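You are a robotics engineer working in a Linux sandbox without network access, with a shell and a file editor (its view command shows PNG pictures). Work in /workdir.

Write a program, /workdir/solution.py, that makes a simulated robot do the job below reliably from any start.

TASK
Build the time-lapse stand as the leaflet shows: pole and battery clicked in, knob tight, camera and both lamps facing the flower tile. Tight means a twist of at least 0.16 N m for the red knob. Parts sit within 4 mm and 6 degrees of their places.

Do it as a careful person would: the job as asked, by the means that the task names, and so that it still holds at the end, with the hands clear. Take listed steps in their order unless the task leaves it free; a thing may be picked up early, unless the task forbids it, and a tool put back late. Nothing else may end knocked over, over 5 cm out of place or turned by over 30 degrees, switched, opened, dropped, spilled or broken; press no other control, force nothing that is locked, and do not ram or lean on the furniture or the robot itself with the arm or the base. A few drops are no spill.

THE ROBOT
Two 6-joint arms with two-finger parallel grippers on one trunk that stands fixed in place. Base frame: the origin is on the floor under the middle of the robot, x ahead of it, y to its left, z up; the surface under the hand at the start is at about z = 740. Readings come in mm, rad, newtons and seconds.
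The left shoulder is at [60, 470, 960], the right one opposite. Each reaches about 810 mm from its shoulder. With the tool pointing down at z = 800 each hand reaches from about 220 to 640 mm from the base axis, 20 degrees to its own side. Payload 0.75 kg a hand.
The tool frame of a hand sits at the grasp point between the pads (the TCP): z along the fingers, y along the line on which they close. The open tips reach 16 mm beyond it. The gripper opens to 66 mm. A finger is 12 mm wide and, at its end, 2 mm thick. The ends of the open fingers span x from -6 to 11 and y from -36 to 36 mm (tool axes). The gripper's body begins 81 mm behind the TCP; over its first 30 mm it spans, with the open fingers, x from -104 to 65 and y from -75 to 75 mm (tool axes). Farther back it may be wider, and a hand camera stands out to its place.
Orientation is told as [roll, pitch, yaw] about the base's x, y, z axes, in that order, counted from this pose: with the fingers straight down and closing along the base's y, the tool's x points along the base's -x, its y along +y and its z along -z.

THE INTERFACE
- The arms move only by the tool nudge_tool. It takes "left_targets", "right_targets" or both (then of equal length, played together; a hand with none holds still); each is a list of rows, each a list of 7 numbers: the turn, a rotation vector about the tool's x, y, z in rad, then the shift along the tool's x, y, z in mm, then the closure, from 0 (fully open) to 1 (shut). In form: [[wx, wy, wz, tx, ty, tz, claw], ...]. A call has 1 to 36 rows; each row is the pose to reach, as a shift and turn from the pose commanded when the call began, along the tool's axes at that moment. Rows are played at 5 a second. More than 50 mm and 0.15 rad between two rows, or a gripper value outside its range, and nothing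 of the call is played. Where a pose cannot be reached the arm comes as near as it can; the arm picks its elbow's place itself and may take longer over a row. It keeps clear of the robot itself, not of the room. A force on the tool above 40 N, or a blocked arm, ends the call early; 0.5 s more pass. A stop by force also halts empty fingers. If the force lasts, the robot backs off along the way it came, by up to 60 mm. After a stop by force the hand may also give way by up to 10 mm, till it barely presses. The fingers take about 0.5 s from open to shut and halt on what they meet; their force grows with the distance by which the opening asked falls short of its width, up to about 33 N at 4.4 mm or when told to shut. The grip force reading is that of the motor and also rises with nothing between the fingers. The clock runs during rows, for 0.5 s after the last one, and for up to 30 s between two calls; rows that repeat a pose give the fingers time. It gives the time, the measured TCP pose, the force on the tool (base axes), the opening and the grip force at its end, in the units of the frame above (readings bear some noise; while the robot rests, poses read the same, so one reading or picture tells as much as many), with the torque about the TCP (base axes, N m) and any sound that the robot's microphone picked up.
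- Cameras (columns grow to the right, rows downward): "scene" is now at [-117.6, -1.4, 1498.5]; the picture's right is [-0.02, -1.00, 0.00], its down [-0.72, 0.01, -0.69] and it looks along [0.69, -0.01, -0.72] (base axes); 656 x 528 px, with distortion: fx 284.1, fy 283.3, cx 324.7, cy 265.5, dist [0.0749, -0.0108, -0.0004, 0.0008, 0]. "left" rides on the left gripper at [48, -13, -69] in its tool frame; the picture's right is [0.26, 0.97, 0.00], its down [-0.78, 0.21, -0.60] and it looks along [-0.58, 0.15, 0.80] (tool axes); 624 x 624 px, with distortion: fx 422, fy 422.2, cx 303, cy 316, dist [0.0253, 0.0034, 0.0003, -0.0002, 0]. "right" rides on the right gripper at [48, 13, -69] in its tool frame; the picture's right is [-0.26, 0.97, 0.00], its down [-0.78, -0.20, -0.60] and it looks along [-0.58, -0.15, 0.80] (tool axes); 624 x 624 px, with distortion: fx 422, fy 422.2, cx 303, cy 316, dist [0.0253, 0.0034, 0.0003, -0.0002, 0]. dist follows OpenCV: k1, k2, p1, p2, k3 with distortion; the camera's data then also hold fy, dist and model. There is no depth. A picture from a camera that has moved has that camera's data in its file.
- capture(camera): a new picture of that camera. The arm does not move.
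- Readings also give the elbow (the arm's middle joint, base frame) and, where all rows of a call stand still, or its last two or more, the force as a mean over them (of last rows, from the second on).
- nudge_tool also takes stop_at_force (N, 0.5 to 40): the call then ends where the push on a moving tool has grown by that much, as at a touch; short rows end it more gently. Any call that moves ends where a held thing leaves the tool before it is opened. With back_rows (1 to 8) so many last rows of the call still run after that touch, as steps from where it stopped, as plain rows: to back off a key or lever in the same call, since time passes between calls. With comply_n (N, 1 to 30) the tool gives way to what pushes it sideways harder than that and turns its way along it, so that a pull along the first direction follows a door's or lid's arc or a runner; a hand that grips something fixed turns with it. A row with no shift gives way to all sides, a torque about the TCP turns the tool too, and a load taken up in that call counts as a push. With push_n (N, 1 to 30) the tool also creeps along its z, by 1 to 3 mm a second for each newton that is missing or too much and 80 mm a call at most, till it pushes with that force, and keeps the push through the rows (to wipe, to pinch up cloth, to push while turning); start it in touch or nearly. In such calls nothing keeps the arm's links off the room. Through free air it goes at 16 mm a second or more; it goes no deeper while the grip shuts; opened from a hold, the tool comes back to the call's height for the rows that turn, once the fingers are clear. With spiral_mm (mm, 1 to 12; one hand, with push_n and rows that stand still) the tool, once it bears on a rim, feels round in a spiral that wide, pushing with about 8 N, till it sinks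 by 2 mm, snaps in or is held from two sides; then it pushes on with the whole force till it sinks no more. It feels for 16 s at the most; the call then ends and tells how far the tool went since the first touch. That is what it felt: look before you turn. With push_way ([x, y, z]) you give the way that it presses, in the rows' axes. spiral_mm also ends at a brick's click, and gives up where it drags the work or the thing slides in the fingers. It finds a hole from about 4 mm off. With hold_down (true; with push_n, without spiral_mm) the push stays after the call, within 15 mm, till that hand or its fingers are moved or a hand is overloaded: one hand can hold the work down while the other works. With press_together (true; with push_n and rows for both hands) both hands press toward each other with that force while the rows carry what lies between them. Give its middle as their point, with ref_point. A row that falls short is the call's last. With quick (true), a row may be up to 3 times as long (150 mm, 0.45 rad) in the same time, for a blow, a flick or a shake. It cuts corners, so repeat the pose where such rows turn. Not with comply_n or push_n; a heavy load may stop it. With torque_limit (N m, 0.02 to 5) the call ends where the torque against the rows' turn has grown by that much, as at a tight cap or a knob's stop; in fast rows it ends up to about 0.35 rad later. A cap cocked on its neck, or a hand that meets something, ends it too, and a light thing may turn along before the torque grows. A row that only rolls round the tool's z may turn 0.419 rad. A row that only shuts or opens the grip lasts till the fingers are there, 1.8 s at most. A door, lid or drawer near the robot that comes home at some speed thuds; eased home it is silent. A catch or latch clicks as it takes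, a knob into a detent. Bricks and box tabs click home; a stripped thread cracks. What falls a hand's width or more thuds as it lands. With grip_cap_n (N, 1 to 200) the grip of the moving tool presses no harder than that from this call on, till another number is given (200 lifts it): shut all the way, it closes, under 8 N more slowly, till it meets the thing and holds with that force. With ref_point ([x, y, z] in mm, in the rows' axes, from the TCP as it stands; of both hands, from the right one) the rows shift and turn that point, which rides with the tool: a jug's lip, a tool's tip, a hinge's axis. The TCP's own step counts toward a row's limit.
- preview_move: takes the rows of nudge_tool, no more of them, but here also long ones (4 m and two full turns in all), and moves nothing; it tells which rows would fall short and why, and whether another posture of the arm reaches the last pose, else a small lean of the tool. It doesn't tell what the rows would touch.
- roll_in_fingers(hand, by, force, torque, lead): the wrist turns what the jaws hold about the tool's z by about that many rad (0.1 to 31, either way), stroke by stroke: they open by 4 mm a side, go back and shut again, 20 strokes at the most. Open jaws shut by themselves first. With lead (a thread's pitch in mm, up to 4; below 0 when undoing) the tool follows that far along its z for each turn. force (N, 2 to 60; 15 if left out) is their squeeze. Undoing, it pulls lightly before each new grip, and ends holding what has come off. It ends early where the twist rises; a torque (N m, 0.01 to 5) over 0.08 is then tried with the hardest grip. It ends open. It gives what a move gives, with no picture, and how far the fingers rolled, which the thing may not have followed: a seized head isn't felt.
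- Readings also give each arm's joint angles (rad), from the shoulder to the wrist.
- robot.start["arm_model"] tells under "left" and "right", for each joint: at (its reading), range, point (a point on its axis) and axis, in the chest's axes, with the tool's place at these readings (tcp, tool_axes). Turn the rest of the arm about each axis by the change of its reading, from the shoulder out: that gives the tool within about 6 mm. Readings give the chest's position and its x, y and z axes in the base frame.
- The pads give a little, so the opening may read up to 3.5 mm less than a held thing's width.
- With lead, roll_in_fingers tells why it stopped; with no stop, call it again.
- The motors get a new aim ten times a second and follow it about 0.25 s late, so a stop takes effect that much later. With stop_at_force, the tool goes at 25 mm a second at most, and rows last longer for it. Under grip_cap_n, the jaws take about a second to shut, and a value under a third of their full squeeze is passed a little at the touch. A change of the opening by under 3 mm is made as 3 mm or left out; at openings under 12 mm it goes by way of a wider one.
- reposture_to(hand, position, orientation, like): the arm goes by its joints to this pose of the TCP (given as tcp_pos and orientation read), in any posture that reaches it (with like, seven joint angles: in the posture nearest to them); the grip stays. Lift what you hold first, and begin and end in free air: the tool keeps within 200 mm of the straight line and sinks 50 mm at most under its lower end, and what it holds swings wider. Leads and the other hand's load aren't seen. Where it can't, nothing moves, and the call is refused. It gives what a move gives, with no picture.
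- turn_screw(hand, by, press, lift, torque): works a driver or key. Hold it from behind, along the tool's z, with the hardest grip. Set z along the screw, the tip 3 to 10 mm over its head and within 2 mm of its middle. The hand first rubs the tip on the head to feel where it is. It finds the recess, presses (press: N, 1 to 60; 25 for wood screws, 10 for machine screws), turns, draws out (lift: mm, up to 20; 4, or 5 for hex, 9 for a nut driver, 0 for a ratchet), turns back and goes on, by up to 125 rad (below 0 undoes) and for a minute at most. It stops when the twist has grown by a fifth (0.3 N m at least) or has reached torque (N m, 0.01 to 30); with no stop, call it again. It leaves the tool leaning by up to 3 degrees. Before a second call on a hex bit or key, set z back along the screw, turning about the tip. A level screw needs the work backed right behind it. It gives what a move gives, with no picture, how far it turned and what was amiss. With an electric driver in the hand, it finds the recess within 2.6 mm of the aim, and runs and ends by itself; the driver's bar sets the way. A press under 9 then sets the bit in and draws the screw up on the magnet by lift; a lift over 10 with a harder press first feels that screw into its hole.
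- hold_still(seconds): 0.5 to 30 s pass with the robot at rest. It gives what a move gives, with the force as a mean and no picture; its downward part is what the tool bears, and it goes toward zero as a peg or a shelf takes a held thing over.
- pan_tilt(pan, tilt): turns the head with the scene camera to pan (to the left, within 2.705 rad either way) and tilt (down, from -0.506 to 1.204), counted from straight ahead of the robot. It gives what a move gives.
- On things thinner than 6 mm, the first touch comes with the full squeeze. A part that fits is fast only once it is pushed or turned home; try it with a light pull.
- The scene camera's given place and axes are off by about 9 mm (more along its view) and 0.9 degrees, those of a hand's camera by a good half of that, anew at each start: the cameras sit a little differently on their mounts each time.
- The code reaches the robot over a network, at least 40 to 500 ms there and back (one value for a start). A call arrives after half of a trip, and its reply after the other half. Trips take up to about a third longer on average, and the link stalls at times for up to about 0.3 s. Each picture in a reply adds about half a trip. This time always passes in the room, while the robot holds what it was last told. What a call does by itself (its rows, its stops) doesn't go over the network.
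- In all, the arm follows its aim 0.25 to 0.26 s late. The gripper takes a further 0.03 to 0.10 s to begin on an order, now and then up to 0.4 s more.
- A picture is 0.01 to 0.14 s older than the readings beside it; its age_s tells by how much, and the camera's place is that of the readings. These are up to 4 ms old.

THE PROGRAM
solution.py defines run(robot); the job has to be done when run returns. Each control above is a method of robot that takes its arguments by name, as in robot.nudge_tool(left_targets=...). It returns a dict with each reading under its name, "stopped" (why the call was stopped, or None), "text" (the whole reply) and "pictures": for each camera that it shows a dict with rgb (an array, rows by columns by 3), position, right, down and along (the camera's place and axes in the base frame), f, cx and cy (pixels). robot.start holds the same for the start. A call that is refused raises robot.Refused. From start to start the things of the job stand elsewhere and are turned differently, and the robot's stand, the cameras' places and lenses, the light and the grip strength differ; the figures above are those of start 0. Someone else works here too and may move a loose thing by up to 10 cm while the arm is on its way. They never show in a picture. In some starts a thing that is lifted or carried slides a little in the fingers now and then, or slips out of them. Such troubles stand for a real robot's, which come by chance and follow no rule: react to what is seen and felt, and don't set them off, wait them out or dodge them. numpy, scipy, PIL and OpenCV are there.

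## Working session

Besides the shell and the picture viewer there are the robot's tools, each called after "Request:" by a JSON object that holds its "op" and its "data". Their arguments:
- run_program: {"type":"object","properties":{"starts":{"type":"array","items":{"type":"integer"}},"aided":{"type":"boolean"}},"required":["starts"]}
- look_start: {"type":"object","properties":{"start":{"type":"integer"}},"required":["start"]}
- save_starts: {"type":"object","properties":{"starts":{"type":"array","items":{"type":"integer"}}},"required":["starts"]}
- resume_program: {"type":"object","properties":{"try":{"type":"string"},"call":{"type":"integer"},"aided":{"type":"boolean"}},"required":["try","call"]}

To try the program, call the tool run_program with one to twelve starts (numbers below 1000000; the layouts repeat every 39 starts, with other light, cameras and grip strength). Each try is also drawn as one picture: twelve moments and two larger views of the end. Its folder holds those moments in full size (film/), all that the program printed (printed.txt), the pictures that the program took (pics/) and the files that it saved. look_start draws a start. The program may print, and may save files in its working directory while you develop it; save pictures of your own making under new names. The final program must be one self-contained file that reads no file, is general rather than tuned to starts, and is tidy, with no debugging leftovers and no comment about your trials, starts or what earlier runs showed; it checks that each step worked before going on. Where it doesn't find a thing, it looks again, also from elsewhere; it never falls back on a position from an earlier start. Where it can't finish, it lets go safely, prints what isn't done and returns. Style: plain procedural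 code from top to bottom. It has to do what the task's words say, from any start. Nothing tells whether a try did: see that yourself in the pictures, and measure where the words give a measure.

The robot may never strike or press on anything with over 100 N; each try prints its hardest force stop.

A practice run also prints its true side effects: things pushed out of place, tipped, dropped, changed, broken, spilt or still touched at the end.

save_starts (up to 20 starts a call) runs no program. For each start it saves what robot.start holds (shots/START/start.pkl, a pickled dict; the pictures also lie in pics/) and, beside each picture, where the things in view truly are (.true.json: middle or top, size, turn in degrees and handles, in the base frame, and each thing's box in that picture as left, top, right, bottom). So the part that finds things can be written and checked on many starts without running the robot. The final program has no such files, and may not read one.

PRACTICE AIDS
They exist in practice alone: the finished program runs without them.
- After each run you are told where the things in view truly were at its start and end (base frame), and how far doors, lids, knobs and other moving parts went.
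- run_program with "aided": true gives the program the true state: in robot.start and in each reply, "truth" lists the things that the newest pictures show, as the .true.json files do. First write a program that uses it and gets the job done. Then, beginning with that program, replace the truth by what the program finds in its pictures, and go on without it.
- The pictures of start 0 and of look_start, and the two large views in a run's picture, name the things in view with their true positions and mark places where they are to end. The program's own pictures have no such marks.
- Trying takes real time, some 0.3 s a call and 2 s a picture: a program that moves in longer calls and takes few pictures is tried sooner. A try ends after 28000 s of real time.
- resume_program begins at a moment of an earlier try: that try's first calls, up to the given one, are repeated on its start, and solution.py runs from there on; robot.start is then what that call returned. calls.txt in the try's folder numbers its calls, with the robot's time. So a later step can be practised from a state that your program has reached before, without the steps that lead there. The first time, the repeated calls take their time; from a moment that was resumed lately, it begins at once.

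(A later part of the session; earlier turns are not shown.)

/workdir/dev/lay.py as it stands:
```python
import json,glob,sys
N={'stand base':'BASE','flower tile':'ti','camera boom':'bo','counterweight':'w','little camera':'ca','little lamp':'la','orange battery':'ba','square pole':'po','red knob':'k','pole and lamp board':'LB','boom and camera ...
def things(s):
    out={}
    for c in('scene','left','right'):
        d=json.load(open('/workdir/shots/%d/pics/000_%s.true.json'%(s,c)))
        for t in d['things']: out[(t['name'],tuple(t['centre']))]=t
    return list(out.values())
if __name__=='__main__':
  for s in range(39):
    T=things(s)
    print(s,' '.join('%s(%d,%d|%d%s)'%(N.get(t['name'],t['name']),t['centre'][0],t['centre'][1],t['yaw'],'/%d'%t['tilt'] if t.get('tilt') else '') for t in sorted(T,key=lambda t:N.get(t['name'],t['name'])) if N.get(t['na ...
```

```bash
cd /workdir; cat src/87_screwing.py src/90_steps.py src/95_main.py src/20_shapes.py
```

```text
# ---------------------------------------------------------------- screwing the knob down

TIGHT, KNOB_GRIP = 0.3, 18


def stroke(arm, knob, lobes, push, rows=12):
    """Turns the gripped knob clockwise by so many lobes. Gives the angle at which it resisted, or None."""
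    M = tool_pose(arm) @ arm.grip
    M = shift(M[:3, 3]) @ turn(Z, heading(M))
    way = tool_for(arm, M @ turn(Z, -np.linspace(0, lobes * np.pi / 3, abs(lobes) * rows + 1)[1:]))
    stopped = play(arm, [bent_by(arm, q, -push * Z) for q in solve(arm, way)[0]], torque_limit=TIGHT)
    turned = heading(inv(tool_pose(arm) @ arm.grip) @ M)
    trace('stroke', lobes, np.degrees(turned), (tool_pose(arm) @ arm.grip - M)[:3, 3], arm.force, job.reading[arm.name + '_moment'], arm.opening)
    knob.pose = M @ turn(Z, -turned)
    ease(arm)
    return abs(turned) if stopped and 'torque' in stopped else None


def best_stroke(knob):
    """The arm and grasp that turn the knob farthest with the most upright hand, and by how many lobes."""
    grasps, options = grasps_of(knob), []
    for arm in job.arms:
        lobes = stroke_lobes(arm, knob.pose, grasps)
        chosen = np.flatnonzero(lobes)
        costs = 6 / lobes[chosen] + 10 * (1 + grasps.poses[chosen, 2, 2]) + penalty(knob, arm, grasps)[chosen]
        for k in range(4):
            i = np.flatnonzero(lobes[chosen] >= k)
            if len(i):
                room = room_cost(arm, knob, knob.pose @ turn(Z, -k * np.pi / 3), chosen[i])
                costs[i] += room / (lobes[chosen[i]] + 1) + NEVER * (room >= NEVER)
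        options += [(cost, arm, g, lobes[g]) for cost, g in zip(costs, chosen) if cost < NEVER]
    if not options:
        raise Trouble('no hand can turn the knob')
    return min(options, key=lambda option: option[0])[1:]


def start_thread(arm, M):
    """Sets the held knob on its stud and gives it a first turn."""
    knob, grasps = arm.held, grasps_of(arm.held)
    lobes = stroke_lobes(arm, M, grasps)[grasp_index(arm)]
    push_down(arm, 2, 2)
    relax(arm)
    trace('knob down', untwist(inv(M) @ holding(arm).pose), arm.force)
    holding(arm)
    arm.held = None
    stroke(arm, knob, max(lobes, 1), 2.0)


def knob_offset(knob):
    """Where the knob is from its place on the boom."""
    return (inv(named('boom').pose) @ knob.pose)[:3, 3] - SEATS['knob'][1][0][:3, 3]


def screw_down(knob):
    """Turns the knob, stroke by stroke, till it lies on the boom and twice resists at once."""
    resisted = 0
    try:
        for count in range(45):
            arm, grasp, lobes = best_stroke(knob)
            set_opening(arm, OPEN, grip_cap_n=KNOB_GRIP)
            try:
                arm.grip = close_on(arm, knob, grasp)
            except Trouble:
                knob.failures.append((arm, grasp))
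                raise
            height = knob_offset(knob)[2]
            trace('turn', count, arm.name, np.degrees(np.pi - tilt(arm.goal)), knob_offset(knob))
            angle = stroke(arm, knob, 1, 0, 24) if resisted else stroke(arm, knob, lobes, 2 * (height > 6))
            if angle is not None and height > 5:
                stroke(arm, knob, -1, 0)
                angle = None
            let_go(arm)
            resisted = 0 if angle is None else resisted + 1 if angle < 0.35 else 1
            if resisted == 2:
                return
            if norm(knob_offset(knob)[:2]) > 5:
                raise Trouble('the stand has shifted')
        raise Trouble('the knob does not get tight')
    finally:
        for arm in job.arms:
            send(arm, arm.command[None], grip_cap_n=200)


# ---------------------------------------------------------------- the leaflet's steps

ORDER = ['battery', 'tile', 'lamp', 'pole', 'boom', 'knob', 'camera', 'weight']


def loose_parts():
    return [t for t in job.things if t.name in PARTS and t.pose is not None and not t.done]


def aside(thing, avoid):
    """The cost and the moves of putting a thing down somewhere clear of these solids."""
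    return plan_moves(thing, free_places(thing, 120, avoid))


def set_aside(thing, avoid):
    inspect(thing)
    moves = aside(thing, avoid)[1]
    if not moves:
        raise Trouble('the %s cannot be moved aside' % thing.name)
    make_move(thing, moves[0])


def next_move(thing, stops):
    """The next thing to move, and how: the thing itself, or a part that is in its way."""
    goals = seats_of(thing)
    cost, moves = plan_moves(thing, goals, stops)
    best = (cost, thing, moves)
    trace('plan', thing, cost, moves)
    if cost > 7 + 3.5 * len(moves):
        margin = [(prism(rectangle(-65, 65, -65, 65), 0, 1, NONE)[0], shift(p)) for p in (middle(thing), goals[0].pose[:3, 3])]
        for other in loose_parts():
            distance = min(norm(middle(other) - M[:3, 3]) for _, M in margin)
            if other is not thing and distance < 110 + norm(other.shape.half):
                clearing, moves = aside(other, margin)
                cost = clearing + min(plan_moves(thing, goals, stops, [other])[0], 60 + distance / 5)
                trace('  or move', other, cost, moves)
                best = min(best, (cost, other, moves), key=lambda option: option[0])
    if best[0] >= NEVER:
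        raise Trouble('no hand can bring the %s to its place' % thing.name)
    return best[1], best[2][0]


def recover():
    """After a failure: empties both hands and brings them into free air."""
    for arm in job.arms:
        for _ in range(4):
            try:
                drop_off(arm)
                break
            except Trouble as trouble:
                trace('TROUBLE in recover', trouble)
        if arm.held is not None:
            push_down(arm, 2, 5)
            relax(arm)
            let_go(arm)


def check_lights(battery, views):
    for _ in range(4):
        if lights_side(battery, views):
            break
        views.append(look(free_arm(middle(battery)), middle(battery), 200, views, 0.6))
    trace('lights', _, battery)


def build_in(thing):
    """Brings a part to its place, in as many moves as that takes."""
    for _ in range(16):
        trace('CHECKPOINT')
        moved = move = None
        try:
            if thing.seat is not None and thing.name == 'knob':
                inspect(root_of(thing))
                thing.seat = None
            views = inspect(thing)
            if thing.name == 'battery':
                check_lights(thing, views)
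            place = seat_at(thing)
            if place is None or not sits_in(thing, place, views):
                moved, move = next_move(thing, stops_of(thing))
                if moved is not thing:
                    inspect(moved)
                if not make_move(moved, move) or seat_at(thing) is None:
                    continue
            if thing.name == 'knob':
                move = None
                screw_down(thing)
            thing.done = True
            return
        except Trouble as trouble:
            trace('TROUBLE', trouble)
            if move is not None:
                moved.failures.append((move.arm, move.grasp))
            recover()
    raise Trouble('the %s is not in its place' % thing.name)


def line_up(camera):
    """Swings the boom, within its play on the pole, till the camera is straight over the tile."""
    base, boom = named('base'), named('boom')
    for _ in range(4):
        trace('CHECKPOINT')
        views = look_round(free_arm(middle(camera)), middle(camera), 270, 2, lowest=1.1)
        pairs = [(sight_holder(base, view), remeasure(camera, [view])) for view in views]
        offsets = [(inv(M) @ result.parts[0].pose)[0, 3] for M, result in pairs if M is not None and result is not None]
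        trace('line up', np.array(offsets))
        if not offsets:
            continue
        if abs(np.mean(offsets)) < 2:
            return
        straight = base.pose @ SEATS['boom'][1][0]
        place_at(boom, straight @ turn(Z, np.mean(offsets) / 105))
        for move in plan_moves(camera, [Record(pose=camera.pose, holder=None, cost=0.0)])[1]:
            close_on(move.arm, camera, move.grasp)
            glide(move.arm, straight @ inv(boom.pose) @ move.arm.goal, step=2.0)
            ease(move.arm)
            let_go(move.arm)
        camera.pose = seat_at(camera).pose
        place_at(boom, straight)


def assemble():
    """Takes the leaflet's steps in their order."""
    base = named('base')
    for name in ORDER:
        while waiting := [t for t in job.things if t.name == name and not t.done]:
            if not named('pole').done:
                bring_near(base)
            if len(waiting) > 1 and all(t.pose is not None for t in waiting):
                waiting.sort(key=lambda t: plan_moves(t, seats_of(t), stops_of(t))[0])
            build_in(waiting[0])
            trace('DONE', waiting[0])
            if name == 'pole':
                base.shape, waiting[0].pose, waiting[0].seat = SHAPES['base with pole'], None, None
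    try:
        line_up(named('camera'))
    except Trouble as trouble:
        trace('TROUBLE', trouble)
        recover()


def check_stand():
    """Looks at every part once more. One that is not in its place counts as not done."""
    views = []
    for thing in job.things:
        if thing.done and thing.pose is not None:
            place, own = seat_at(thing), []
            while place is None or not sits_in(thing, place, own[-1:] or best_views(thing, thing.pose, views, 2)):
                if place is None or len(own) == 4:
                    trace('NOT SEEN AT THE END', thing)
                    thing.done, thing.seat = False, None
                    break
                own.append(look(free_arm(middle(thing)), middle(thing), 260, own, 0.7))
            views += own


def run(robot):
    job.robot, job.reading, job.random, job.things = robot, robot.start, np.random.default_rng(0), []
    job.floor, job.back, job.centre, job.width, job.sounds = 925, 610, 0, 590, ''
    job.arms = [make_arm('left', 1), make_arm('right', -1)]
    finish(survey)


def finish(survey):
    robot = job.robot
    try:
        survey()
        for _ in range(2):
            assemble()
            check_stand()
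            if all(t.done for t in job.things if t.name in PARTS):
                break
    except (Trouble, robot.Refused) as trouble:
        print('Stopped:', trouble)
        with suppress(Trouble, robot.Refused):
            recover()
    for arm in job.arms:
        try:
            park(arm)
        except Trouble as trouble:
            print('Not drawn back:', trouble)
    missing = [t.name for t in job.things if t.name in PARTS and not t.done]
    print('Not done: ' + ', '.join(missing) if missing else 'The stand is built.')
# ---------------------------------------------------------------- shape models

def prism(outline, z0, z1, colour, top=None, at=EYE, radius=0.0, smooth=False, solid=True, drawn=True):
    """A convex solid, as a list of one. radius rounds its edges; one that is not solid is a hole or a print."""
    rings = apply(at, np.array([np.c_[outline, [z0] * len(outline)],
                                np.c_[outline if top is None else top, [z1] * len(outline)]], float))
    sides = unit(np.cross(np.roll(rings[0], -1, 0) - rings[0], rings[1] - rings[0]))
    normals = np.r_[sides, [-at[:3, 2], at[:3, 2]]]
    planes = np.c_[normals, (normals * np.r_[rings[0], rings[:, 0]]).sum(1)]
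    return [Record(rings=rings, planes=planes, colour=colour, radius=radius, smooth=smooth, solid=solid,
                            drawn=drawn)]


def rectangle(x0, x1, y0, y1):
    y0, y1 = sorted((y0, y1))
    return [(x0, y0), (x1, y0), (x1, y1), (x0, y1)]


def box(x, y, length, width, z0, z1, colour, **more):
    return prism(rectangle(x - length / 2, x + length / 2, y - width / 2, y + width / 2), z0, z1, colour, **more)


def socket(x, y, length, width, wall, z0, z1, colour):
    return [solid for side in (-1, 1) for solid in
            box(x + side * (length + wall) / 2, y, wall, width + 2 * wall, z0, z1, colour)
            + box(x, y + side * (width + wall) / 2, length, wall, z0, z1, colour)]


def cylinder(x, y, r, z0, z1, colour, sides=24, **more):
    a = (np.arange(sides) + 0.5) * 2 * np.pi / sides
    return prism(np.c_[x + r * np.cos(a), y + r * np.sin(a)], z0, z1, colour, smooth=sides > 8, **more)


def outside(shape, P):
    """How far points lie outside a shape, at least; negative inside."""
    return np.maximum.reduceat(P @ shape.planes[:, :3].T - shape.planes[:, 3], shape.first, -1).min(-1)


def hidden(shape, eye, P, pad=0.0):
    """Whether the shape stands between the eye and each point."""
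    towards = (P - eye) @ shape.planes[:, :3].T
    t = (shape.planes[:, 3] + pad - shape.planes[:, :3] @ eye) / np.where(np.abs(towards) < 1e-9, 1e-9, towards)
    enters = np.maximum.reduceat(np.where(towards < 0, t, 0), shape.first, 1)
    leaves = np.minimum.reduceat(np.where(towards >= 0, t, 1), shape.first, 1)
    return (np.maximum(enters, 0) < np.minimum(leaves, 1)).any(1)


def edge_points(solid, step):
    """Rows of point, direction, both face normals, rounding, smoothness and solidity along a solid's edges."""
    N = solid.planes[:, :3]
    k = len(N) - 2
    core = solid.rings - solid.radius * np.array(
        [[np.linalg.solve(N[[(j - 1) % k, j, k + end]], np.ones(3)) for j in range(k)] for end in (0, 1)])
    rows = []
    for j in range(k):
        for a, b, n1, n2, smooth in ((core[0, j], core[0, (j + 1) % k], N[j], N[k], False),
                                     (core[1, j], core[1, (j + 1) % k], N[j], N[k + 1], False),
                                     (core[0, j], core[1, j], N[(j - 1) % k], N[j], solid.smooth)):
            length = norm(b - a)
            count = round(length / step / (1 if length < 80 else 1.6)) or int(solid.smooth and not smooth)
            rows += [np.r_[a + (i + 0.5) / count * (b - a), (b - a) / length, n1 if solid.solid else -n1, n2,
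                           solid.radius, smooth, solid.solid] for i in range(count)]
    return rows


def make_shape(solids, step=2.5):
    """Joins solids into a shape: its planes, points on its edges, and coloured points inside it and on it."""
    full = [s for s in solids if s.solid]
    shape = Record(solids=full, planes=np.vstack([s.planes for s in full]),
                   first=np.cumsum([0] + [len(s.planes) for s in full[:-1]]),
                   corners=np.vstack([s.rings.reshape(-1, 3) for s in full]))
    shape.middle = (shape.corners.min(0) + shape.corners.max(0)) / 2
    shape.half = shape.corners.max(0) - shape.middle

    rows = np.array([row for s in solids if s.drawn for row in edge_points(s, step)])
    n1, n2, radius = rows[:, 6:9], rows[:, 9:12], rows[:, 12]
    cosine = (n1 * n2).sum(1)
    sharp = rows[:, :3] + (radius / (1 + cosine))[:, None] * (n1 + n2)
    a, b, c = [outside(shape, sharp + 0.12 * (u * n1 + v * n2)) < 0 for u, v in ((1, -1), (-1, 1), (1, 1))]
    square = np.abs(cosine) < 0.1
    hollow = square & c & (a ^ b) & (radius == 0)
    n1[hollow & a] *= -1
    n2[hollow & b] *= -1
    keep = (rows[:, 14] == 0) | hollow | ~np.where(square, a | b | c, c)
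    shape.points, shape.along, shape.n1, shape.n2 = np.split(rows[keep, :12], 4, 1)
    shape.radius, shape.smooth, shape.hollow = radius[keep], rows[keep, 13] > 0, hollow[keep]

    cells = shape.middle + (2 * np.random.default_rng(0).random((9000, 3)) - 1) * shape.half
    depth = np.maximum.reduceat(cells @ shape.planes[:, :3].T - shape.planes[:, 3], shape.first, 1)
    colours = np.array([s.colour for s in full])[depth.argmin(1)]
    filling = [(c, cells[(colours == c) & (depth.min(1) < -1)]) for c in set(colours) - {NONE}]
    total = sum(len(P) ** 0.5 for c, P in filling)
    shape.filling = [(c, P[:int(90 * len(P) ** 0.5 / total) + 1]) for c, P in filling if len(P)]
    shape.colour = max(filling, key=lambda f: len(f[1]))[0]

    inside = np.flatnonzero(depth.min(1) < 0)
    owners = [full[i] for i in depth.argmin(1)[inside]]
    faces = np.array([s.planes[(s.planes @ np.r_[p, -1]).argmax()] for s, p in zip(owners, cells[inside])])
    skin = cells[inside] - depth.min(1)[inside, None] * faces[:, :3]
    bare = np.flatnonzero(outside(shape, skin + 0.3 * faces[:, :3]) > 0.1)[:260]
    shape.skin, shape.skin_normals, shape.skin_colours = skin[bare], faces[bare, :3], colours[inside][bare]
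    return shape


def pole_solids(at):
    return (box(0, 0, 26, 26, 0, 140, METAL, radius=0.8, at=at) + box(0, 0, 16, 16, 137, 163.5, METAL, radius=0.8, at=at)
            + cylinder(0, 0, 3.6, 162, 174, METAL, sides=12, at=at))


DARK, METAL, ORANGE, RED, GREEN, WHITE, WOOD, PAPER, TOP, NONE = range(10)
LAMP_HEAD = shift([0, -9.5, 91]) @ turn(X, 0.44)
LOBES = np.arange(6) * np.pi / 3
BASE = (box(0, 0, 250, 190, 0, 20, DARK, radius=4) + socket(0, -40, 57.3, 57.3, 4.75, 20, 24, METAL)
        + socket(102, -40, 18.5, 18.5, 4.8, 20, 38, METAL) + socket(-102, -40, 18.5, 18.5, 4.8, 20, 38, METAL)
        + socket(0, 65, 26.5, 26.5, 4.8, 20, 46, METAL) + socket(78, 65, 56.5, 26.5, 4.8, 20, 32, ORANGE))
SHAPES = {
    'base': make_shape(BASE, 3),
    'base with pole': make_shape(BASE + pole_solids(shift([0, 65, 20])), 3),
    'lamp board': make_shape(
        box(0, 0, 190, 240, 0, 6, WOOD) + socket(-45, 70, 26.6, 26.6, 4.8, 6, 20, WOOD)
        + socket(50, 70, 18.6, 18.6, 4.8, 6, 20, WOOD) + socket(50, -10, 18.6, 18.6, 4.8, 6, 20, WOOD), 3),
    'boom board': make_shape(
        box(0, 0, 200, 240, 0, 6, WOOD) + box(30, 70, 10, 40, 6, 17, WOOD) + box(70, 70, 10, 40, 6, 17, WOOD), 3),
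    'leaflet': make_shape(
        prism(rectangle(-211, 211, -96, -93), 0, 265, PAPER, top=rectangle(-211, 211, 54, 57))
        + prism(rectangle(-205, 205, -92, 96), 0, 262, NONE, top=rectangle(-205, 205, 57, 70), drawn=False), 4),
    'battery': make_shape(box(0, 0, 56, 26, 0, 36, ORANGE, radius=2), 2),
    'tile': make_shape(box(0, 0, 56, 56, 0, 16, WHITE), 2),
    'lamp': make_shape(
        box(0, 0, 18, 18, 0, 82.3, DARK, radius=1.2) + box(0, 0, 44, 13.7, -16, 16, DARK, radius=2, at=LAMP_HEAD)
        + box(0, -5.4, 41, 3, -14.5, 14.5, NONE, at=LAMP_HEAD, drawn=False)),
    'pole': make_shape(pole_solids(EYE)),
    'boom': make_shape(
        socket(0, 0, 16.7, 16.7, 7.7, 0, 24, DARK) + prism(rectangle(-11, 11, -81, -9.5), 0, 16, DARK, radius=1)
        + prism(rectangle(-11, 11, 9.5, 66), 0, 9.7, DARK, radius=1) + socket(0, -105, 56.9, 40.9, 4.8, 0, 12, DARK)
        + box(0, -105, 56.9, 40.9, 0, 4.3, DARK) + cylinder(0, -105, 13.4, 4.29, 4.3, DARK, sides=8, solid=False)
        + cylinder(0, 52, 4, 9, 38, METAL, sides=12)),
    'knob': make_shape(
        cylinder(0, 0, 9.3, 0, 12, RED, sides=16) + cylinder(0, 0, 15.8, 11.3, 24.7, RED, radius=1)
        + [s for a in LOBES for s in cylinder(13.7 * np.cos(a), 13.7 * np.sin(a), 5.8, 11.3, 24.7, RED, sides=12,
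                                              radius=1)], 2),
    'camera': make_shape(
        box(0, 0, 56, 40, 10, 36, GREEN, radius=3) + cylinder(0, 0, 10.5, 0, 11, DARK)
        + box(0, 0, 50, 34, 27, 36.8, NONE) + box(0, 0, 46, 30, 36.79, 36.8, NONE, solid=False), 2),
    'weight': make_shape(
        cylinder(0, 0, 19, 0, 20, METAL, sides=32) + cylinder(0, 0, 4.6, 19.99, 20, METAL, sides=12, solid=False), 2),
}
FINGER_SHAPES = {}


def finger_shape(opening):
    """Both fingers in the tool's frame."""
    half = round(opening * 2) / 4
    if half not in FINGER_SHAPES:
        FINGER_SHAPES[half] = make_shape([solid for s in (1, -1) for solid in prism(
            rectangle(-22.8, 22.2, s * (half + 5.9), s * (half + 29.9)), -48.6, 15.8, DARK,
            top=rectangle(-0.5, 9.5, s * half, s * (half + 1.6))) + prism(
            rectangle(-26, 27, s * (half + 6), s * (half + 33)), -64, -44, DARK, drawn=False)], 1.5)
    return FINGER_SHAPES[half]
```

```bash
cd /workdir; grep -n -E "press|sunk|snap|in\?|DONE|sits " runs/057_start13/log.txt | head -70 | cut -c1-220; cat dev/ed.py; cat dev/walk1.py
```

```text
103:[136] sunk {} 2.3 [-0.2 -0.4 -0.1  0.2 -1.1 -2.3] [-3.7  3.6  5.8] [0. 0. 0.] [0. 0. 0.]
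105:[137] sunk {'spiral_mm': 3} 7.6 [ 0.6  0.2 -0.4  4.3  1.9 -7.6] [ 2.4 -4.   0.3]
107:[140] in? [ 0.5  5.3 -0.2  0.1  0.2 -6.6]
108:[141] press 6 [-3.2  3.  10.3] [-0.32, -0.2, -0.22] [ 0.   0.1 -0.1 -1.7 -1.5 -0.8]
109:[142] press 12 [ 0.  -1.7 16.7] [-0.24, -0.15, -0.07] [ 0.1 -0.  -0.1 -1.6 -1.6 -0.9]
110:[143] press 18 [-4.2  4.  20.4] [-0.25, -0.23, -0.17] [ 0.2 -0.  -0.  -1.5 -1.6 -1. ]
111:[144] press 24 [ 2.3 -3.2 25.4] [-0.04, 0.02, 0.21] [ 0.2 -0.  -0.1 -1.5 -1.5 -1.1]
112:[145] press 30 [ 5.  -5.5 26.7] [-0.02, 0.03, 0.24] [ 0.  -0.  -0.2 -1.3 -1.3 -2.2]
113:[146] press 36 [ 1.5  0.8 31.1] [-0.34, -0.15, -0.09] [ 0.  -0.  -0.2 -1.3 -1.2 -2.4]
114:[147] press 42 [ 4.1 -3.5 34.8] [-0.08, -0.24, 0.1] [ 0.   0.  -0.2 -1.3 -1.2 -4. ]
115:[148] pressed battery False 1.12
118:[152] sits battery 0.96 55 [-0.1  1.1 -0.3  0.7 -0.1  2.2]
119:[152] DONE battery [514.  82. 778.] yaw 177 tilt 0
134:[171] sunk {} 4.3 [ 0.2 -0.2  0.2  1.5  0.1 -4.3] [ 1.5 -0.5  7.5] [0. 0. 0.] [0. 0. 0.]
136:[174] in? [-0.1 -0.2  0.2  1.1 -0.7 -3.7]
137:[175] pressed tile False 0.56
140:[179] sits tile 1.0 112 [-0.1  0.1  0.1  0.6 -0.7 -1.2]
141:[179] DONE tile [432. -19. 768.] yaw 87 tilt 0
156:[201] sunk {} 6.4 [-0.3 -0.1  0.1  1.   0.4 -6.4] [ 0.5 -0.5  3.3] [0. 0. 0.] [0. 0. 0.]
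158:[202] sunk {'spiral_mm': 3} 18.5 [ -0.2   0.4   0.1   0.4  -0.8 -18.5] [ 0.6 -0.8  1.5]
160:[205] in? [ -1.8   0.1   0.1   0.7  -3.1 -18.4]
161:[206] pressed lamp False -0.46
164:[210] sits lamp 0.88 98 [ 0.   0.   0.2 -0.2 -0.4 -1.4]
165:[210] DONE lamp [336. -15. 814.] yaw 87 tilt 0
216:[269] sunk {} 2.1 [-1.  -0.2  0.1  0.9 -2.7 -2.1] [-4.5  4.1  4.5] [0. 0. 0.] [0. 0. 0.]
218:[270] sunk {'spiral_mm': 3} 15.1 [ -2.   -1.8   0.4  -2.8  -0.7 -15.1] [-6.5  4.7  1.2]
220:[273] in? [ -3.7  -2.    0.5  -1.6  -3.7 -14.1]
221:[274] press 2 [-10.3   7.    4.5] [0.05, 0.0, 0.19] [ 0.1  0.5 -0.1 -1.  -0.3 -3.7]
222:[275] pressed lamp False -0.05
225:[279] sits lamp 0.97 103 [-1.   0.2  0.6 -0.2 -1.9 -0.8]
240:[303] sunk {} 0.4 [ 0.1 -0.5  0.1  2.2  0.8 -0.4] [2.3 4.2 4.9] [0. 0. 0.] [0. 0. 0.]
242:[304] sunk {'spiral_mm': 3} 0.2 [ 0.8  0.5 -0.3 -1.8  5.1 -0.2] [ 9.2 11.1  5.2]
243:[305] sunk {} 0.2 [ 0.8  0.5 -0.2 -1.6  4.8 -0.2] [3.3 4.4 4. ]
247:[320] sunk {} 0.5 [ 0.4 -0.8  0.1  2.   0.1 -0.5] [-0.9 -1.4  5. ] [0. 0. 0.] [1.1 0.4 0. ]
251:[333] sunk {} -0.2 [ 0.6 -0.8  0.4 -0.   3.2  0.2] [1.3 1.2 4.4] [-0.5  0.   0. ] [2.1 0.5 0. ]
255:[340] sunk {} 15.9 [  0.1  -0.2  -0.1  -2.   -1.5 -15.9] [-1.5 -2.6  3.2] [-0.5  0.   0. ] [2.3 2.  0. ]
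257:[343] in? [  0.5   0.4  -0.2  -0.3  -1.5 -17.5]
258:[344] pressed lamp False 2.52
261:[348] sits lamp 0.94 74 [-0.6 -0.2 -0.2 -0.2 -0.5 -0.5]
262:[348] DONE lamp [527. -24. 814.] yaw -93 tilt 0
278:[368] sunk {} 10.4 [  0.1   0.1  -0.1  -0.1   0.  -10.4] [ 0.4 -1.   1. ] [0. 0. 0.] [0. 0. 0.]
280:[371] in? [  0.4  -0.1   0.4  -0.3   0.4 -14.4]
281:[372] press 6 [ 1.4 -1.2  5.9] [-0.02, 0.24, 0.04] [ 0.3  0.6  0.1 -3.   1.1 -6.6]
282:[373] press 12 [-0.3  1.2 10. ] [-0.35, -0.01, -0.1] [ 0.4  0.5  0.2 -2.9  1.  -6.7]
283:[374] press 18 [ 2.6 -3.8 14.8] [-0.01, 0.03, 0.0] [ 0.4  0.5  0.1 -2.9  1.  -6.8]
284:[375] press 24 [ 0.8 -0.5 15.5] [-0.52, -0.21, -0.13] [  0.6   0.8   0.1  -2.4   1.6 -10.8]
285:[376] press 30 [ 7.3 -6.7 22.3] [-0.1, 0.13, -0.02] [  0.7   0.8   0.3  -2.4   1.7 -10.8]
286:[377] press 36 [ 4.4 -2.4 26.2] [-0.39, -0.08, -0.11] [  0.7   0.8   0.3  -2.4   1.7 -10.9]
287:[378] press 42 [ 4.5 -4.3 30.3] [-0.16, -0.18, -0.07] [  0.7   0.8   0.4  -2.8   2.  -12. ]
288:[379] pressed pole False -0.53
291:[383] sits pole 0.82 155 [ 0.1 -0.2  1.3 -0.2  0.1  0.9]
292:[383] DONE pole [436.  85. 847.] yaw -93 tilt 0
310:[413] sunk {} 10.0 [  0.3  -0.3   0.2   0.3   1.1 -10. ] [1.2 0.  1.9] [0. 0. 0.] [0. 0. 0.]
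312:[416] in? [ -0.   -0.    0.3  -1.1   1.  -16.4]
313:[417] press 2 [-1.2 -1.1  3.5] [0.01, -0.04, 0.09] [-0.3  0.2 -0.  -0.2 -0.9 -4.5]
314:[418] press 5 [-4.2 -4.4  5.5] [0.41, -0.18, -0.18] [-0.4  0.2  0.1  0.1 -1.3 -5.7]
315:[419] pressed boom False 1.19
318:[423] sits boom 0.92 332 [ 4.9  0.1 -0.1  0.7 -4.   1.4]
324:[428] sits boom 0.79 394 [ 4.6  0.3  0.1  0.1 -4.4  0.4]
327:[428] sits boom 0.83 405 [ 4.  -0.2  0.1 -0.1 -1.8  1. ]
339:[442] sunk {} 0.6 [-0.5 -0.3 -0.2  0.7 -1.6 -0.6] [-1.1  0.2  3.4] [0. 0. 0.] [0. 0. 0.]
341:[443] sunk {'spiral_mm': 3} 0.4 [-0.7 -0.2 -0.   0.  -4.7 -0.4] [ 1.2 -3.   6.7]
342:[444] sunk {} 0.4 [-0.5 -0.1  0.  -0.4 -3.9 -0.4] [ 1.5 -1.4  3.7]
346:[459] sunk {} 8.4 [-0.2 -0.2  0.1  0.1  0.8 -8.4] [ 1.1 -0.9  2.7] [0.  0.5 0. ] [ 0.3 -0.8  0. ]
348:[462] in? [  0.1   0.1   0.1   0.6   1.7 -14.1]
349:[463] press 2 [-4.7  3.7 -0.8] [0.03, 0.01, -0.03] [ 0.8  0.5 -0.4 -1.1  1.1 -5.3]
350:[464] press 5 [ 3.7 -3.   5.5] [0.02, 0.08, -0.08] [ 0.9  0.7 -0.  -1.1  1.6 -6.7]
351:[465] press 9 [-3.2  2.   7.3] [-0.26, -0.31, 0.1] [ 0.9  0.9 -0.2 -2.9  1.4 -8.5]
352:[466] pressed boom False 1.0
360:[474] sits boom 0.77 444 [ 4.2 -0.   0.  -0.4 -3.9  0.7]
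def ed(name,*pairs):
    import glob
    p=glob.glob('/workdir/src/'+name+'*')[0] if name[0].isdigit() else '/workdir/'+name; s=open(p).read()
    for a,b in zip(pairs[::2],pairs[1::2]):
        if isinstance(a,tuple):
            i=s.index(a[0]); j=s.index(a[1],i) if a[1] else len(s); s=s[:i]+b+s[j:]
        else:
            assert s.count(a)==1,(name,s.count(a),a); s=s.replace(a,b)
    open(p,'w').write(s)
from goals import *
job.centre,job.width=0,650
job.robot=Proxy.__new__(Proxy); job.robot.n=0
for s in range(39):
    world(s); b=named('base'); job.first_heading=heading(b.pose); t0=time.time()
    if s<12: continue
    if named('lamp board').pose is None: named('lamp board').pose=shift([0,530,0])@named('boom board').pose
    if named('boom board').pose is None: named('boom board').pose=shift([0,-530,0])@named('lamp board').pose
    job.edge=min((200,250,300),key=lambda e:abs(e+208-(named('lamp board').pose[0,3]+named('boom board').pose[0,3])/2)); job.centre=(named('lamp board').pose[1,3]+named('boom board').pose[1,3])/2
    o='%2d e%d (%d,%d|%d)'%(s,job.edge,*b.pose[:2,3],np.degrees(heading(b.pose)))
    for k in range(6):
        p=plan_pull(b)
        if p is None: break
        b.pose=p.way[-1]; o+=' %s%d>(%d,%d|%d)'%(p.arm.name[0],np.degrees(np.pi-tilt(grasps_of(b).poses[p.grasp])),*b.pose[:2,3],np.degrees(heading(b.pose)))
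    t1=time.time()-t0; c=costs(); k=named('knob').pose[:2,3]
    print(o,'%ds D%d '%(t1,min(norm(k-a.shoulder[:2]) for a in job.arms)),' '.join('%.0f'%min(x,99) for x,t in c),flush=True)
```

```bash
cd /workdir; for d in runs/057_start* runs/056_start*; do echo == $d; grep -E "pressed (battery|pole)" -B1 $d/log.txt | grep -v '^--' | cut -c1-170; done; cat src/66_tracking.py
```

```text
== runs/057_start10
[141] press 30 [ 3.2 -9.4 20.5] [-0.47, 0.04, -0.07] [ 0.5  0.   0.8  0.8 -0.4 -7.5]
[142] pressed battery True -0.77
[380] press 30 [ 7.5 -6.6 19.3] [0.29, 0.4, 0.02] [  0.1   0.3   0.1   0.9   0.  -10.8]
[381] pressed pole True -0.44
== runs/057_start13
[147] press 42 [ 4.1 -3.5 34.8] [-0.08, -0.24, 0.1] [ 0.   0.  -0.2 -1.3 -1.2 -4. ]
[148] pressed battery False 1.12
[378] press 42 [ 4.5 -4.3 30.3] [-0.16, -0.18, -0.07] [  0.7   0.8   0.4  -2.8   2.  -12. ]
[379] pressed pole False -0.53
== runs/057_start2
[255] press 24 [ 3.4 -3.1 22.9] [0.2, -0.17, 0.34] [ 0.1 -0.2 -0.3  1.6  1.  -3.6]
[256] pressed battery True 0.08
[504] press 24 [ 1.  -1.  24.3] [0.05, -0.27, 0.08] [ 0.  -0.1 -0.1  0.7  1.3 -2.2]
[505] pressed pole True -1.24
== runs/057_start29
[184] press 30 [  6.3 -15.4  21.8] [-0.2, 0.4, -0.55] [ 0.  -0.2 -0.1  0.4  0.7 -6.6]
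[185] pressed battery True -0.66
[334] press 18 [ 2.2 -6.4 16.8] [-0.13, 0.21, -0.28] [-0.4  0.1  0.1  0.6 -0.6 -1. ]
[335] pressed pole True -0.93
== runs/057_start32
[152] press 30 [  9.2 -11.9  22.1] [0.03, -0.09, -0.01] [-0.1  0.1  0.2 -0.8 -0.  -6.3]
[153] pressed battery True 0.08
[413] press 24 [ 12.6 -10.6  19.9] [0.02, 0.24, -0.15] [ 0.1  0.   0.2  1.7  1.1 -6.9]
[414] pressed pole True 9.79
== runs/057_start34
[202] press 24 [11.8  9.6 15.1] [0.28, -0.09, 0.09] [-0.1 -0.1 -0.3  0.5 -0.4 -8.4]
[203] pressed battery True -1.09
[404] press 18 [-0.6 -0.4 20.6] [-0.27, 0.01, -0.12] [-0.1  0.2  0.  -2.1 -2.2 -1.8]
[405] pressed pole True -2.58
== runs/057_start4
[229] press 30 [10.3  7.8 18.9] [-0.09, -0.18, -0.07] [-0.4  0.2  0.  -0.1 -1.2 -7.8]
[230] pressed battery True -0.31
[940] press 24 [ 4.  -4.  24.4] [-0.12, -0.15, 0.0] [-0.3  0.6  0.6  0.4 -2.2 -2.4]
[941] pressed pole True -1.49
== runs/057_start7
[226] press 24 [ 4.4 -5.1 21.9] [-0.05, 0.06, -0.33] [ 0.4  0.4  0.5 -0.9  0.1 -6. ]
[227] pressed battery True 2.4
[524] press 36 [  8.1 -13.3  19. ] [-0.19, -0.24, -0.01] [  1.6   0.3   0.4  -2.2   2.5 -15.5]
[525] pressed pole True 0.62
== runs/056_start1
[175] press 30 [ 9.4  6.8 22.1] [0.51, 0.07, 0.03] [-0.   0.1 -0.6  0.1  0.4 -5.7]
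[176] pressed battery True 0.22
[354] press 12 [-0.3  2.1 17. ] [-0.13, -0.14, 0.08] [-0.2  0.2 -0.1 -0.  -0.1 -1. ]
[355] pressed pole True -1.25
== runs/056_start13
[146] press 24 [ 2.4  0.1 19.2] [-0.41, -0.16, -0.31] [ 0.4  0.  -0.6 -2.  -1.1 -6. ]
[147] pressed battery True -0.85
== runs/056_start34
[203] press 30 [-1.2 -4.4 22.2] [-0.34, -0.79, 0.66] [-0.   0.1  0.2 -1.  -0.4 -8.4]
[204] pressed battery True -0.87
== runs/056_start5
[178] press 36 [ 6.4 14.9 20.9] [0.4, 0.02, 0.21] [-1.4 -0.4 -0.2 -0.1 -1.9 -8.6]
[179] pressed battery True 0.47
[361] press 42 [  7.5 -13.7  28.4] [-0.29, 0.01, 0.06] [  0.7   0.6  -0.2   0.3   2.2 -11.8]
[362] pressed pole True -26.69
# ---------------------------------------------------------------- keeping track of things

def root_of(thing):
    return thing if thing.seat is None else root_of(thing.seat)


def riders(thing):
    """All that is built on a thing."""
    return [t for other in job.things if other.seat is thing for t in [other] + riders(other)]


def remeasure(thing, views, spread=(0.06, 3.0)):
    """Like measure, but where the fit is poor it also starts from places round about."""
    was, best = thing.pose, measure(thing, views, spread)
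    for angle in LOBES:
        if best is not None and best.score > 0.83:
            break
        thing.pose = shift(7 * level(angle)) @ was
        result = measure(thing, views, spread)
        if result is not None and (best is None or result.score > best.score + 0.02):
            best = result
    thing.pose = was
    return best


def refresh(views, besides):
    """Corrects the poses of the loose things that these views show."""
    for thing in job.things:
        if thing.pose is not None and thing.seat is None and thing not in besides and thing.name != 'leaflet':
            result = measure(thing, views, (0.04, 2.0))
            if result is not None and result.score > 0.75 and result.amount > 0.12 * len(thing.shape.points):
                place_at(thing, result.pose)


def find(thing):
    """Searches for a thing: round its last place, then from ever more places over the table."""
    built = [(t, inv(thing.pose) @ t.pose) for t in riders(thing)]
    spots = [(x, y) for y in (0, 280, -280) for x in (380, 600)]
    last = thing.last = thing.last if thing.pose is None else middle(thing)
    spots = [last[:2]] + sorted(spots, key=lambda s: norm(s - last[:2]))
    for t in [thing] + [t for t, _ in built]:
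        t.pose = None
    views = []
    try:
        for spot in spots:
            target = np.r_[spot, TABLE + 15]
            views = views[-6:] + look_round(free_arm(target), target, 430 if built else 340, 3)
            result = search(thing, views, target, 230)
            if result is None or result.score < 0.5:
                continue
            thing.pose = result.pose
            close = look_round(free_arm(result.centre), result.centre, 400 if built else 230, 2)
            result = best_fit(thing, close + views[-3:], close)
            if result is not None:
                thing.pose = result.pose
                refresh(close, [thing])
                return close
            thing.pose = None
        raise Trouble('the %s is not to be seen' % thing.name)
    finally:
        for t, local in built:
            t.pose = None if thing.pose is None else thing.pose @ local


def best_fit(thing, views, close):
    """The fit of a thing in close views; where it is poor, the best one that a search near by gives."""
    best = measure(thing, close)
    if (best is None or best.score < 0.82) and not riders(thing):
        was, result = thing.pose, search(thing, views, middle(thing), 70)
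        if result is not None:
            thing.pose = result.pose
            result = measure(thing, close)
            thing.pose = was
        if result is not None and (best is None or result.score > best.score + 0.03):
            best = result
    return best


def inspect(thing):
    """Looks closely at a thing and at what lies round it, or searches for it. Gives the views."""
    if thing.pose is not None:
        large = RESTS[thing.name] is FLAT
        views = look_round(free_arm(middle(thing)), middle(thing), 330 if large else 220, 2)
        result = remeasure(thing, views) if large else best_fit(thing, views, views)
        if result is not None:
            place_at(thing, result.pose)
            refresh(views, [thing])
            return views
    return find(thing)
```

```bash
cd /workdir; grep -h -E "\] sits (boom|camera|weight|knob)" runs/057_start{10,29,32,34,4,7}/log.txt runs/056_start{1,5}/log.txt | cut -d' ' -f2- | sort -s -k2,2 | cut -c1-80 | awk '{printf "%-62s%s", $0, (NR%2?"":"\n")}'; echo; grep -E "plan pole" runs/057_start13/log.txt | cut -c1-200; cat dev/goals.py; grep -n "Record(name" src/*.py
```

```text
sits boom 0.85 170 [ 2.5  0.  -0.1  0.7 -0.1  0.5]            sits boom 0.77 217 [ 0.2 -0.3  0.5  0.4 -0.2 -0.1]            
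sits boom 0.93 206 [ 2.  -0.2 -0.4  0.2  1.4 -0.6]            sits boom 0.87 219 [ 0.1 -0.  -0.   0.2 -0.4 -2. ]            
sits boom 0.87 363 [ 2.3 -0.7  0.1 -0.3  1.2 -0.1]            sits boom 0.73 204 [-0.1 -0.1  0.6 -0.3 -1.  -3.3]            
sits boom 0.9 192 [ 1.8 -0.   0.9 -0.3  1.5 -0.6]             sits boom 0.76 278 [ 0.1 -0.  -0.4 -0.2  0.6  0.3]            
sits boom 0.95 188 [1.8 0.4 1.4 0.3 0.6 0.7]                  sits boom 0.75 248 [ 0.1 -0.  -0.5 -0.4 -0.3 -1.3]            
sits boom 0.88 351 [ 2.5 -0.3  0.  -0.3  0.5 -0.2]            sits boom 0.76 201 [ 0.2  0.1 -0.1 -0.2  0.4 -2. ]            
sits boom 0.88 381 [ 2.6 -0.   0.7 -0.2 -0.1 -0.4]            sits boom 0.77 280 [ 0.4  0.1  0.3 -1.7 -0.7 -1.1]            
sits boom 0.87 380 [ 2.6 -0.1  0.  -0.2 -0.1 -0.4]            sits boom 0.69 234 [ 0.1  0.2 -0.3 -0.6  0.2 -1.4]            
sits camera 0.79 215 [ 1.7 -0.2  0.2  0.4  1.4  0.8]          sits camera 0.83 211 [-0.2 -0.1  0.5 -0.4 -0.5 -0.3]          
sits camera 0.99 209 [ 0.5  0.5 -0.1 -0.8 -0.2  0.5]          sits camera 0.88 218 [-0.   0.   0.1 -0.4  0.5  1.6]          
sits camera 1.0 227 [-0.6  0.1  0.5  0.  -0.5  1.7]           sits camera 0.75 130 [ 0.   0.   0.6  0.3 -0.3  1.8]          
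sits camera 0.88 208 [ 0.1 -1.  -0.   1.   0.5  1.9]          sits camera 0.8 200 [ 0.   0.1 -0.2 -0.5 -0.2  0.2]           
sits camera 0.96 219 [-0.5  0.2  0.3  0.1  0.2 -0.6]          sits camera 0.94 217 [ 0.  -0.1 -0.   0.5  0.5 -0.5]          
sits camera 0.99 208 [ 0.7 -0.2 -0.3  0.1  0.4  2.2]          sits camera 0.96 227 [-0.1 -0.  -0.3  0.4 -0.6  1.6]          
sits camera 1.0 227 [ 0.1 -0.6  0.1  1.  -0.5  2.1]           sits camera 0.9 199 [-0.  -0.   0.2  0.2 -0.2  1. ]           
sits camera 1.0 227 [-0.2  0.5 -0.4 -0.7 -0.7  0.4]           sits camera 0.97 207 [ 0.   0.   0.8 -0.4  0.2 -0.3]          
sits knob 0.85 79 [ 0.3  1.5  0.4 -0.2  0.2 -0.6]             sits knob 1.0 42 [ 0.   0.   0.5  0.3 -0.3  0.5]              
sits knob 1.0 42 [-0.  -0.   1.8  0.4 -0.5  4.7]              sits knob 0.82 88 [-0.   0.   1.5  0.4 -0.8  2.1]             
sits knob 0.9 82 [-0.3 -0.2  0.2  0.6 -0.4 -0.5]              sits knob 0.97 49 [ 0.  -0.1  2.7 -0.2  0.2  3.2]             
sits knob 0.87 88 [ 1.7  0.3  0.3  0.4 -0.7  1. ]             sits knob 1.0 45 [ 0.   0.1  0.3  0.1 -0.1  1.8]              
sits knob 0.91 50 [ 1.2  0.7  0.6 -0.7 -0.2  2.3]             sits knob 0.96 49 [ 1.3 -0.5  0.3 -0.5  0.1  2.9]             
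sits knob 0.9 50 [ 0.1  1.7  0.2 -0.7 -0.2  2.4]              sits knob 0.93 49 [ 1.2  0.4  0.2 -0.7 -0.   3.1]             
sits knob 0.97 49 [-0.2  1.6 -0.4 -0.7 -0.1  2.3]             sits knob 0.85 51 [ 0.   0.1  2.2 -0.6 -0.4  3. ]             
sits knob 0.9 80 [ 1.4  0.3 -0.5  0.3 -0.2  0.4]              sits knob 0.89 51 [-0.2 -0.4 -0.7  0.2  0.7  0.4]             
sits knob 0.91 50 [ 0.  -0.1  1.6 -0.8  0.2  3.6]             sits knob 0.76 92 [ 0.1  0.1  1.7 -0.7  0.3  1. ]             
sits knob 0.88 87 [-0.2  0.   0.6  0.5  0.4 -3.4]             sits knob 0.99 44 [ 0.1  0.1 -1.  -0.3 -0.3 -0.3]             
sits knob 1.0 42 [-0.1 -0.1 -1.2 -0.2  0.2  2.3]              sits knob 1.0 42 [-0.   0.  -0.9  0.2  0.1  1.7]              
sits knob 1.0 43 [-0.  -0.1 -0.9 -0.2  0.1  2.5]              sits knob 0.96 48 [ 1.1 -1.3 -0.5 -0.1  0.3  1.8]             
sits knob 0.94 64 [ 0.  -0.   2.   0.3 -0.   2. ]             sits knob 0.91 81 [-2.6 -0.8 -1.2  1.7 -1.   0.2]             
sits knob 0.83 35 [-0.  -0.   1.   0.3 -0.3  1.3]             sits knob 0.91 85 [ 0.5 -0.1  0.1 -0.6 -0.  -0.7]             
sits knob 0.93 50 [ 0.1  0.   0.9  0.1 -0.3  4.2]             sits knob 0.87 87 [0.  0.  0.5 1.4 0.4 3.3]                   
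sits knob 0.9 94 [ 0.1 -0.1  0.3  0.   1.   1.2]              sits knob 0.91 51 [-0.6 -1.3 -0.  -0.9 -0.1  3.8]             
sits knob 0.83 86 [-0.  -1.  -0.4 -0.7  0.3 -1. ]             sits knob 0.89 88 [-0.   0.1  2.1  0.7  0.4  0.7]             
sits weight 0.84 68 [-0.1 -0.1  0.2  0.2 -0.2  3.1]           sits weight 0.82 83 [ 0.  -0.  -0.1  0.2  0.   4.3]           
sits weight 0.97 71 [-0.1 -0.1  0.1  0.4 -0.   0.6]           sits weight 0.97 104 [-0.2 -0.2  0.1 -0.9  1.   0.6]          
sits weight 0.96 74 [ 0.2  0.   0.  -0.3  1.2  1.4]           sits weight 0.92 78 [-1.2  0.5 -0.1  0.  -0.1  2.3]           
sits weight 0.67 100 [-0.1 -0.   0.3  0.5  0.6  3.2]          sits weight 0.97 73 [-0.1  0.1 -0.2  0.5 -0.4  0.9]           
sits weight 0.76 81 [-0.  -0.1  0.   0.9 -0.7  0.8]           sits weight 0.74 78 [-1.1 -0.3  0.1  0.8 -0.8  1.9]           
sits weight 0.79 105 [-0.1 -0.1 -0.2  0.4 -0.5  1.6]          sits weight 0.92 101 [-0.2 -0.1 -0.3 -0.1 -0.5  1.8]          
sits weight 0.95 57 [-0.  -0.  -0.1 -0.4 -0.3 -0.2]           sits weight 0.94 75 [-0.6  0.  -0.  -0.1  0.4  2.4]           
sits weight 0.88 105 [-0.1  0.1 -0.1 -0.4  0.6  2.9]          sits weight 0.99 23 [-0.1  0.2 -0.  -0.1  0.5  0.2]           
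sits weight 0.86 102 [-0.1  0.  -0.4 -0.3  1.4  1.6]          
[352] plan pole [615. 389. 831.] yaw -82 tilt 0 4.97 l w26 z97 22>22 to [436.  85.]S
import sys,time,os; sys.path.insert(0,'/workdir/dev'); os.chdir('/tmp')
from wrap import *
import lay
restore(None,'/workdir/runs/015_start0/ck_survey.pkl')
for a in job.arms: a.errors=np.zeros(18)
def world(s):
    for t in job.things: t.pose=None; t.seat=None
    for t in lay.things(s):
        n=NAMES.get(t['name'])
        if n in('base','lamp board','boom board','leaflet'): named(n).pose=on_table(*t['centre'][:2],np.radians(t['yaw']))
def goal_cost(t,p):
    g=grasps_of(t); out=[]
    for arm in job.arms:
        c=reach_cost(arm,p.pose@g.poses)[0]+g.costs+np.where((p.pose@g.poses)[:,2,2]<-0.2,0,NEVER); i=np.argsort(c)[:200]; i=i[c[i]<NEVER]
        if len(i): c=c[i]+room_cost(arm,t,p.pose,i); out.append((c.min(),180-np.degrees(tilt(p.pose@g.poses[i[c.argmin()]]))))
    return min(out,default=(NEVER,0))
def costs():
    o=[]
    for t in job.things[4:]: t.pose=None; t.seat=None
    for name in['battery','tile','lamp','lamp','pole','boom','knob','camera','weight']:
        t=next(t for t in job.things if t.name==name and t.seat is None)
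        S=seats_of(t)[:1] if name in('lamp','weight','knob','pole','tile','battery','camera') else seats_of(t)
        c=goal_cost(t,S[0]); t.pose=S[0].pose; t.seat=S[0].holder; o.append(c)
    return o
if __name__=='__main__':
  for s in range(39):
    world(s); b=named('base'); o=costs(); k=named('knob').pose[:2,3]
    print('%2d (%d,%d|%d) knobD %d  '%(s,*b.pose[:2,3],np.degrees(heading(b.pose)),min(norm(k-a.shoulder[:2]) for a in job.arms)),' '.join('%4.1f/%2d'%(min(c,99),t) for c,t in o))
src/30_arms.py:28:    arm = Record(name=name, side=side, shoulder=np.array([60, 470 * side, 960.0]), errors=np.zeros(18),
src/64_survey.py:105:    job.things = [Record(name=name, shape=SHAPES[name], pose=None, seat=None, last=None, failures=[], moves=0, done=False)
```

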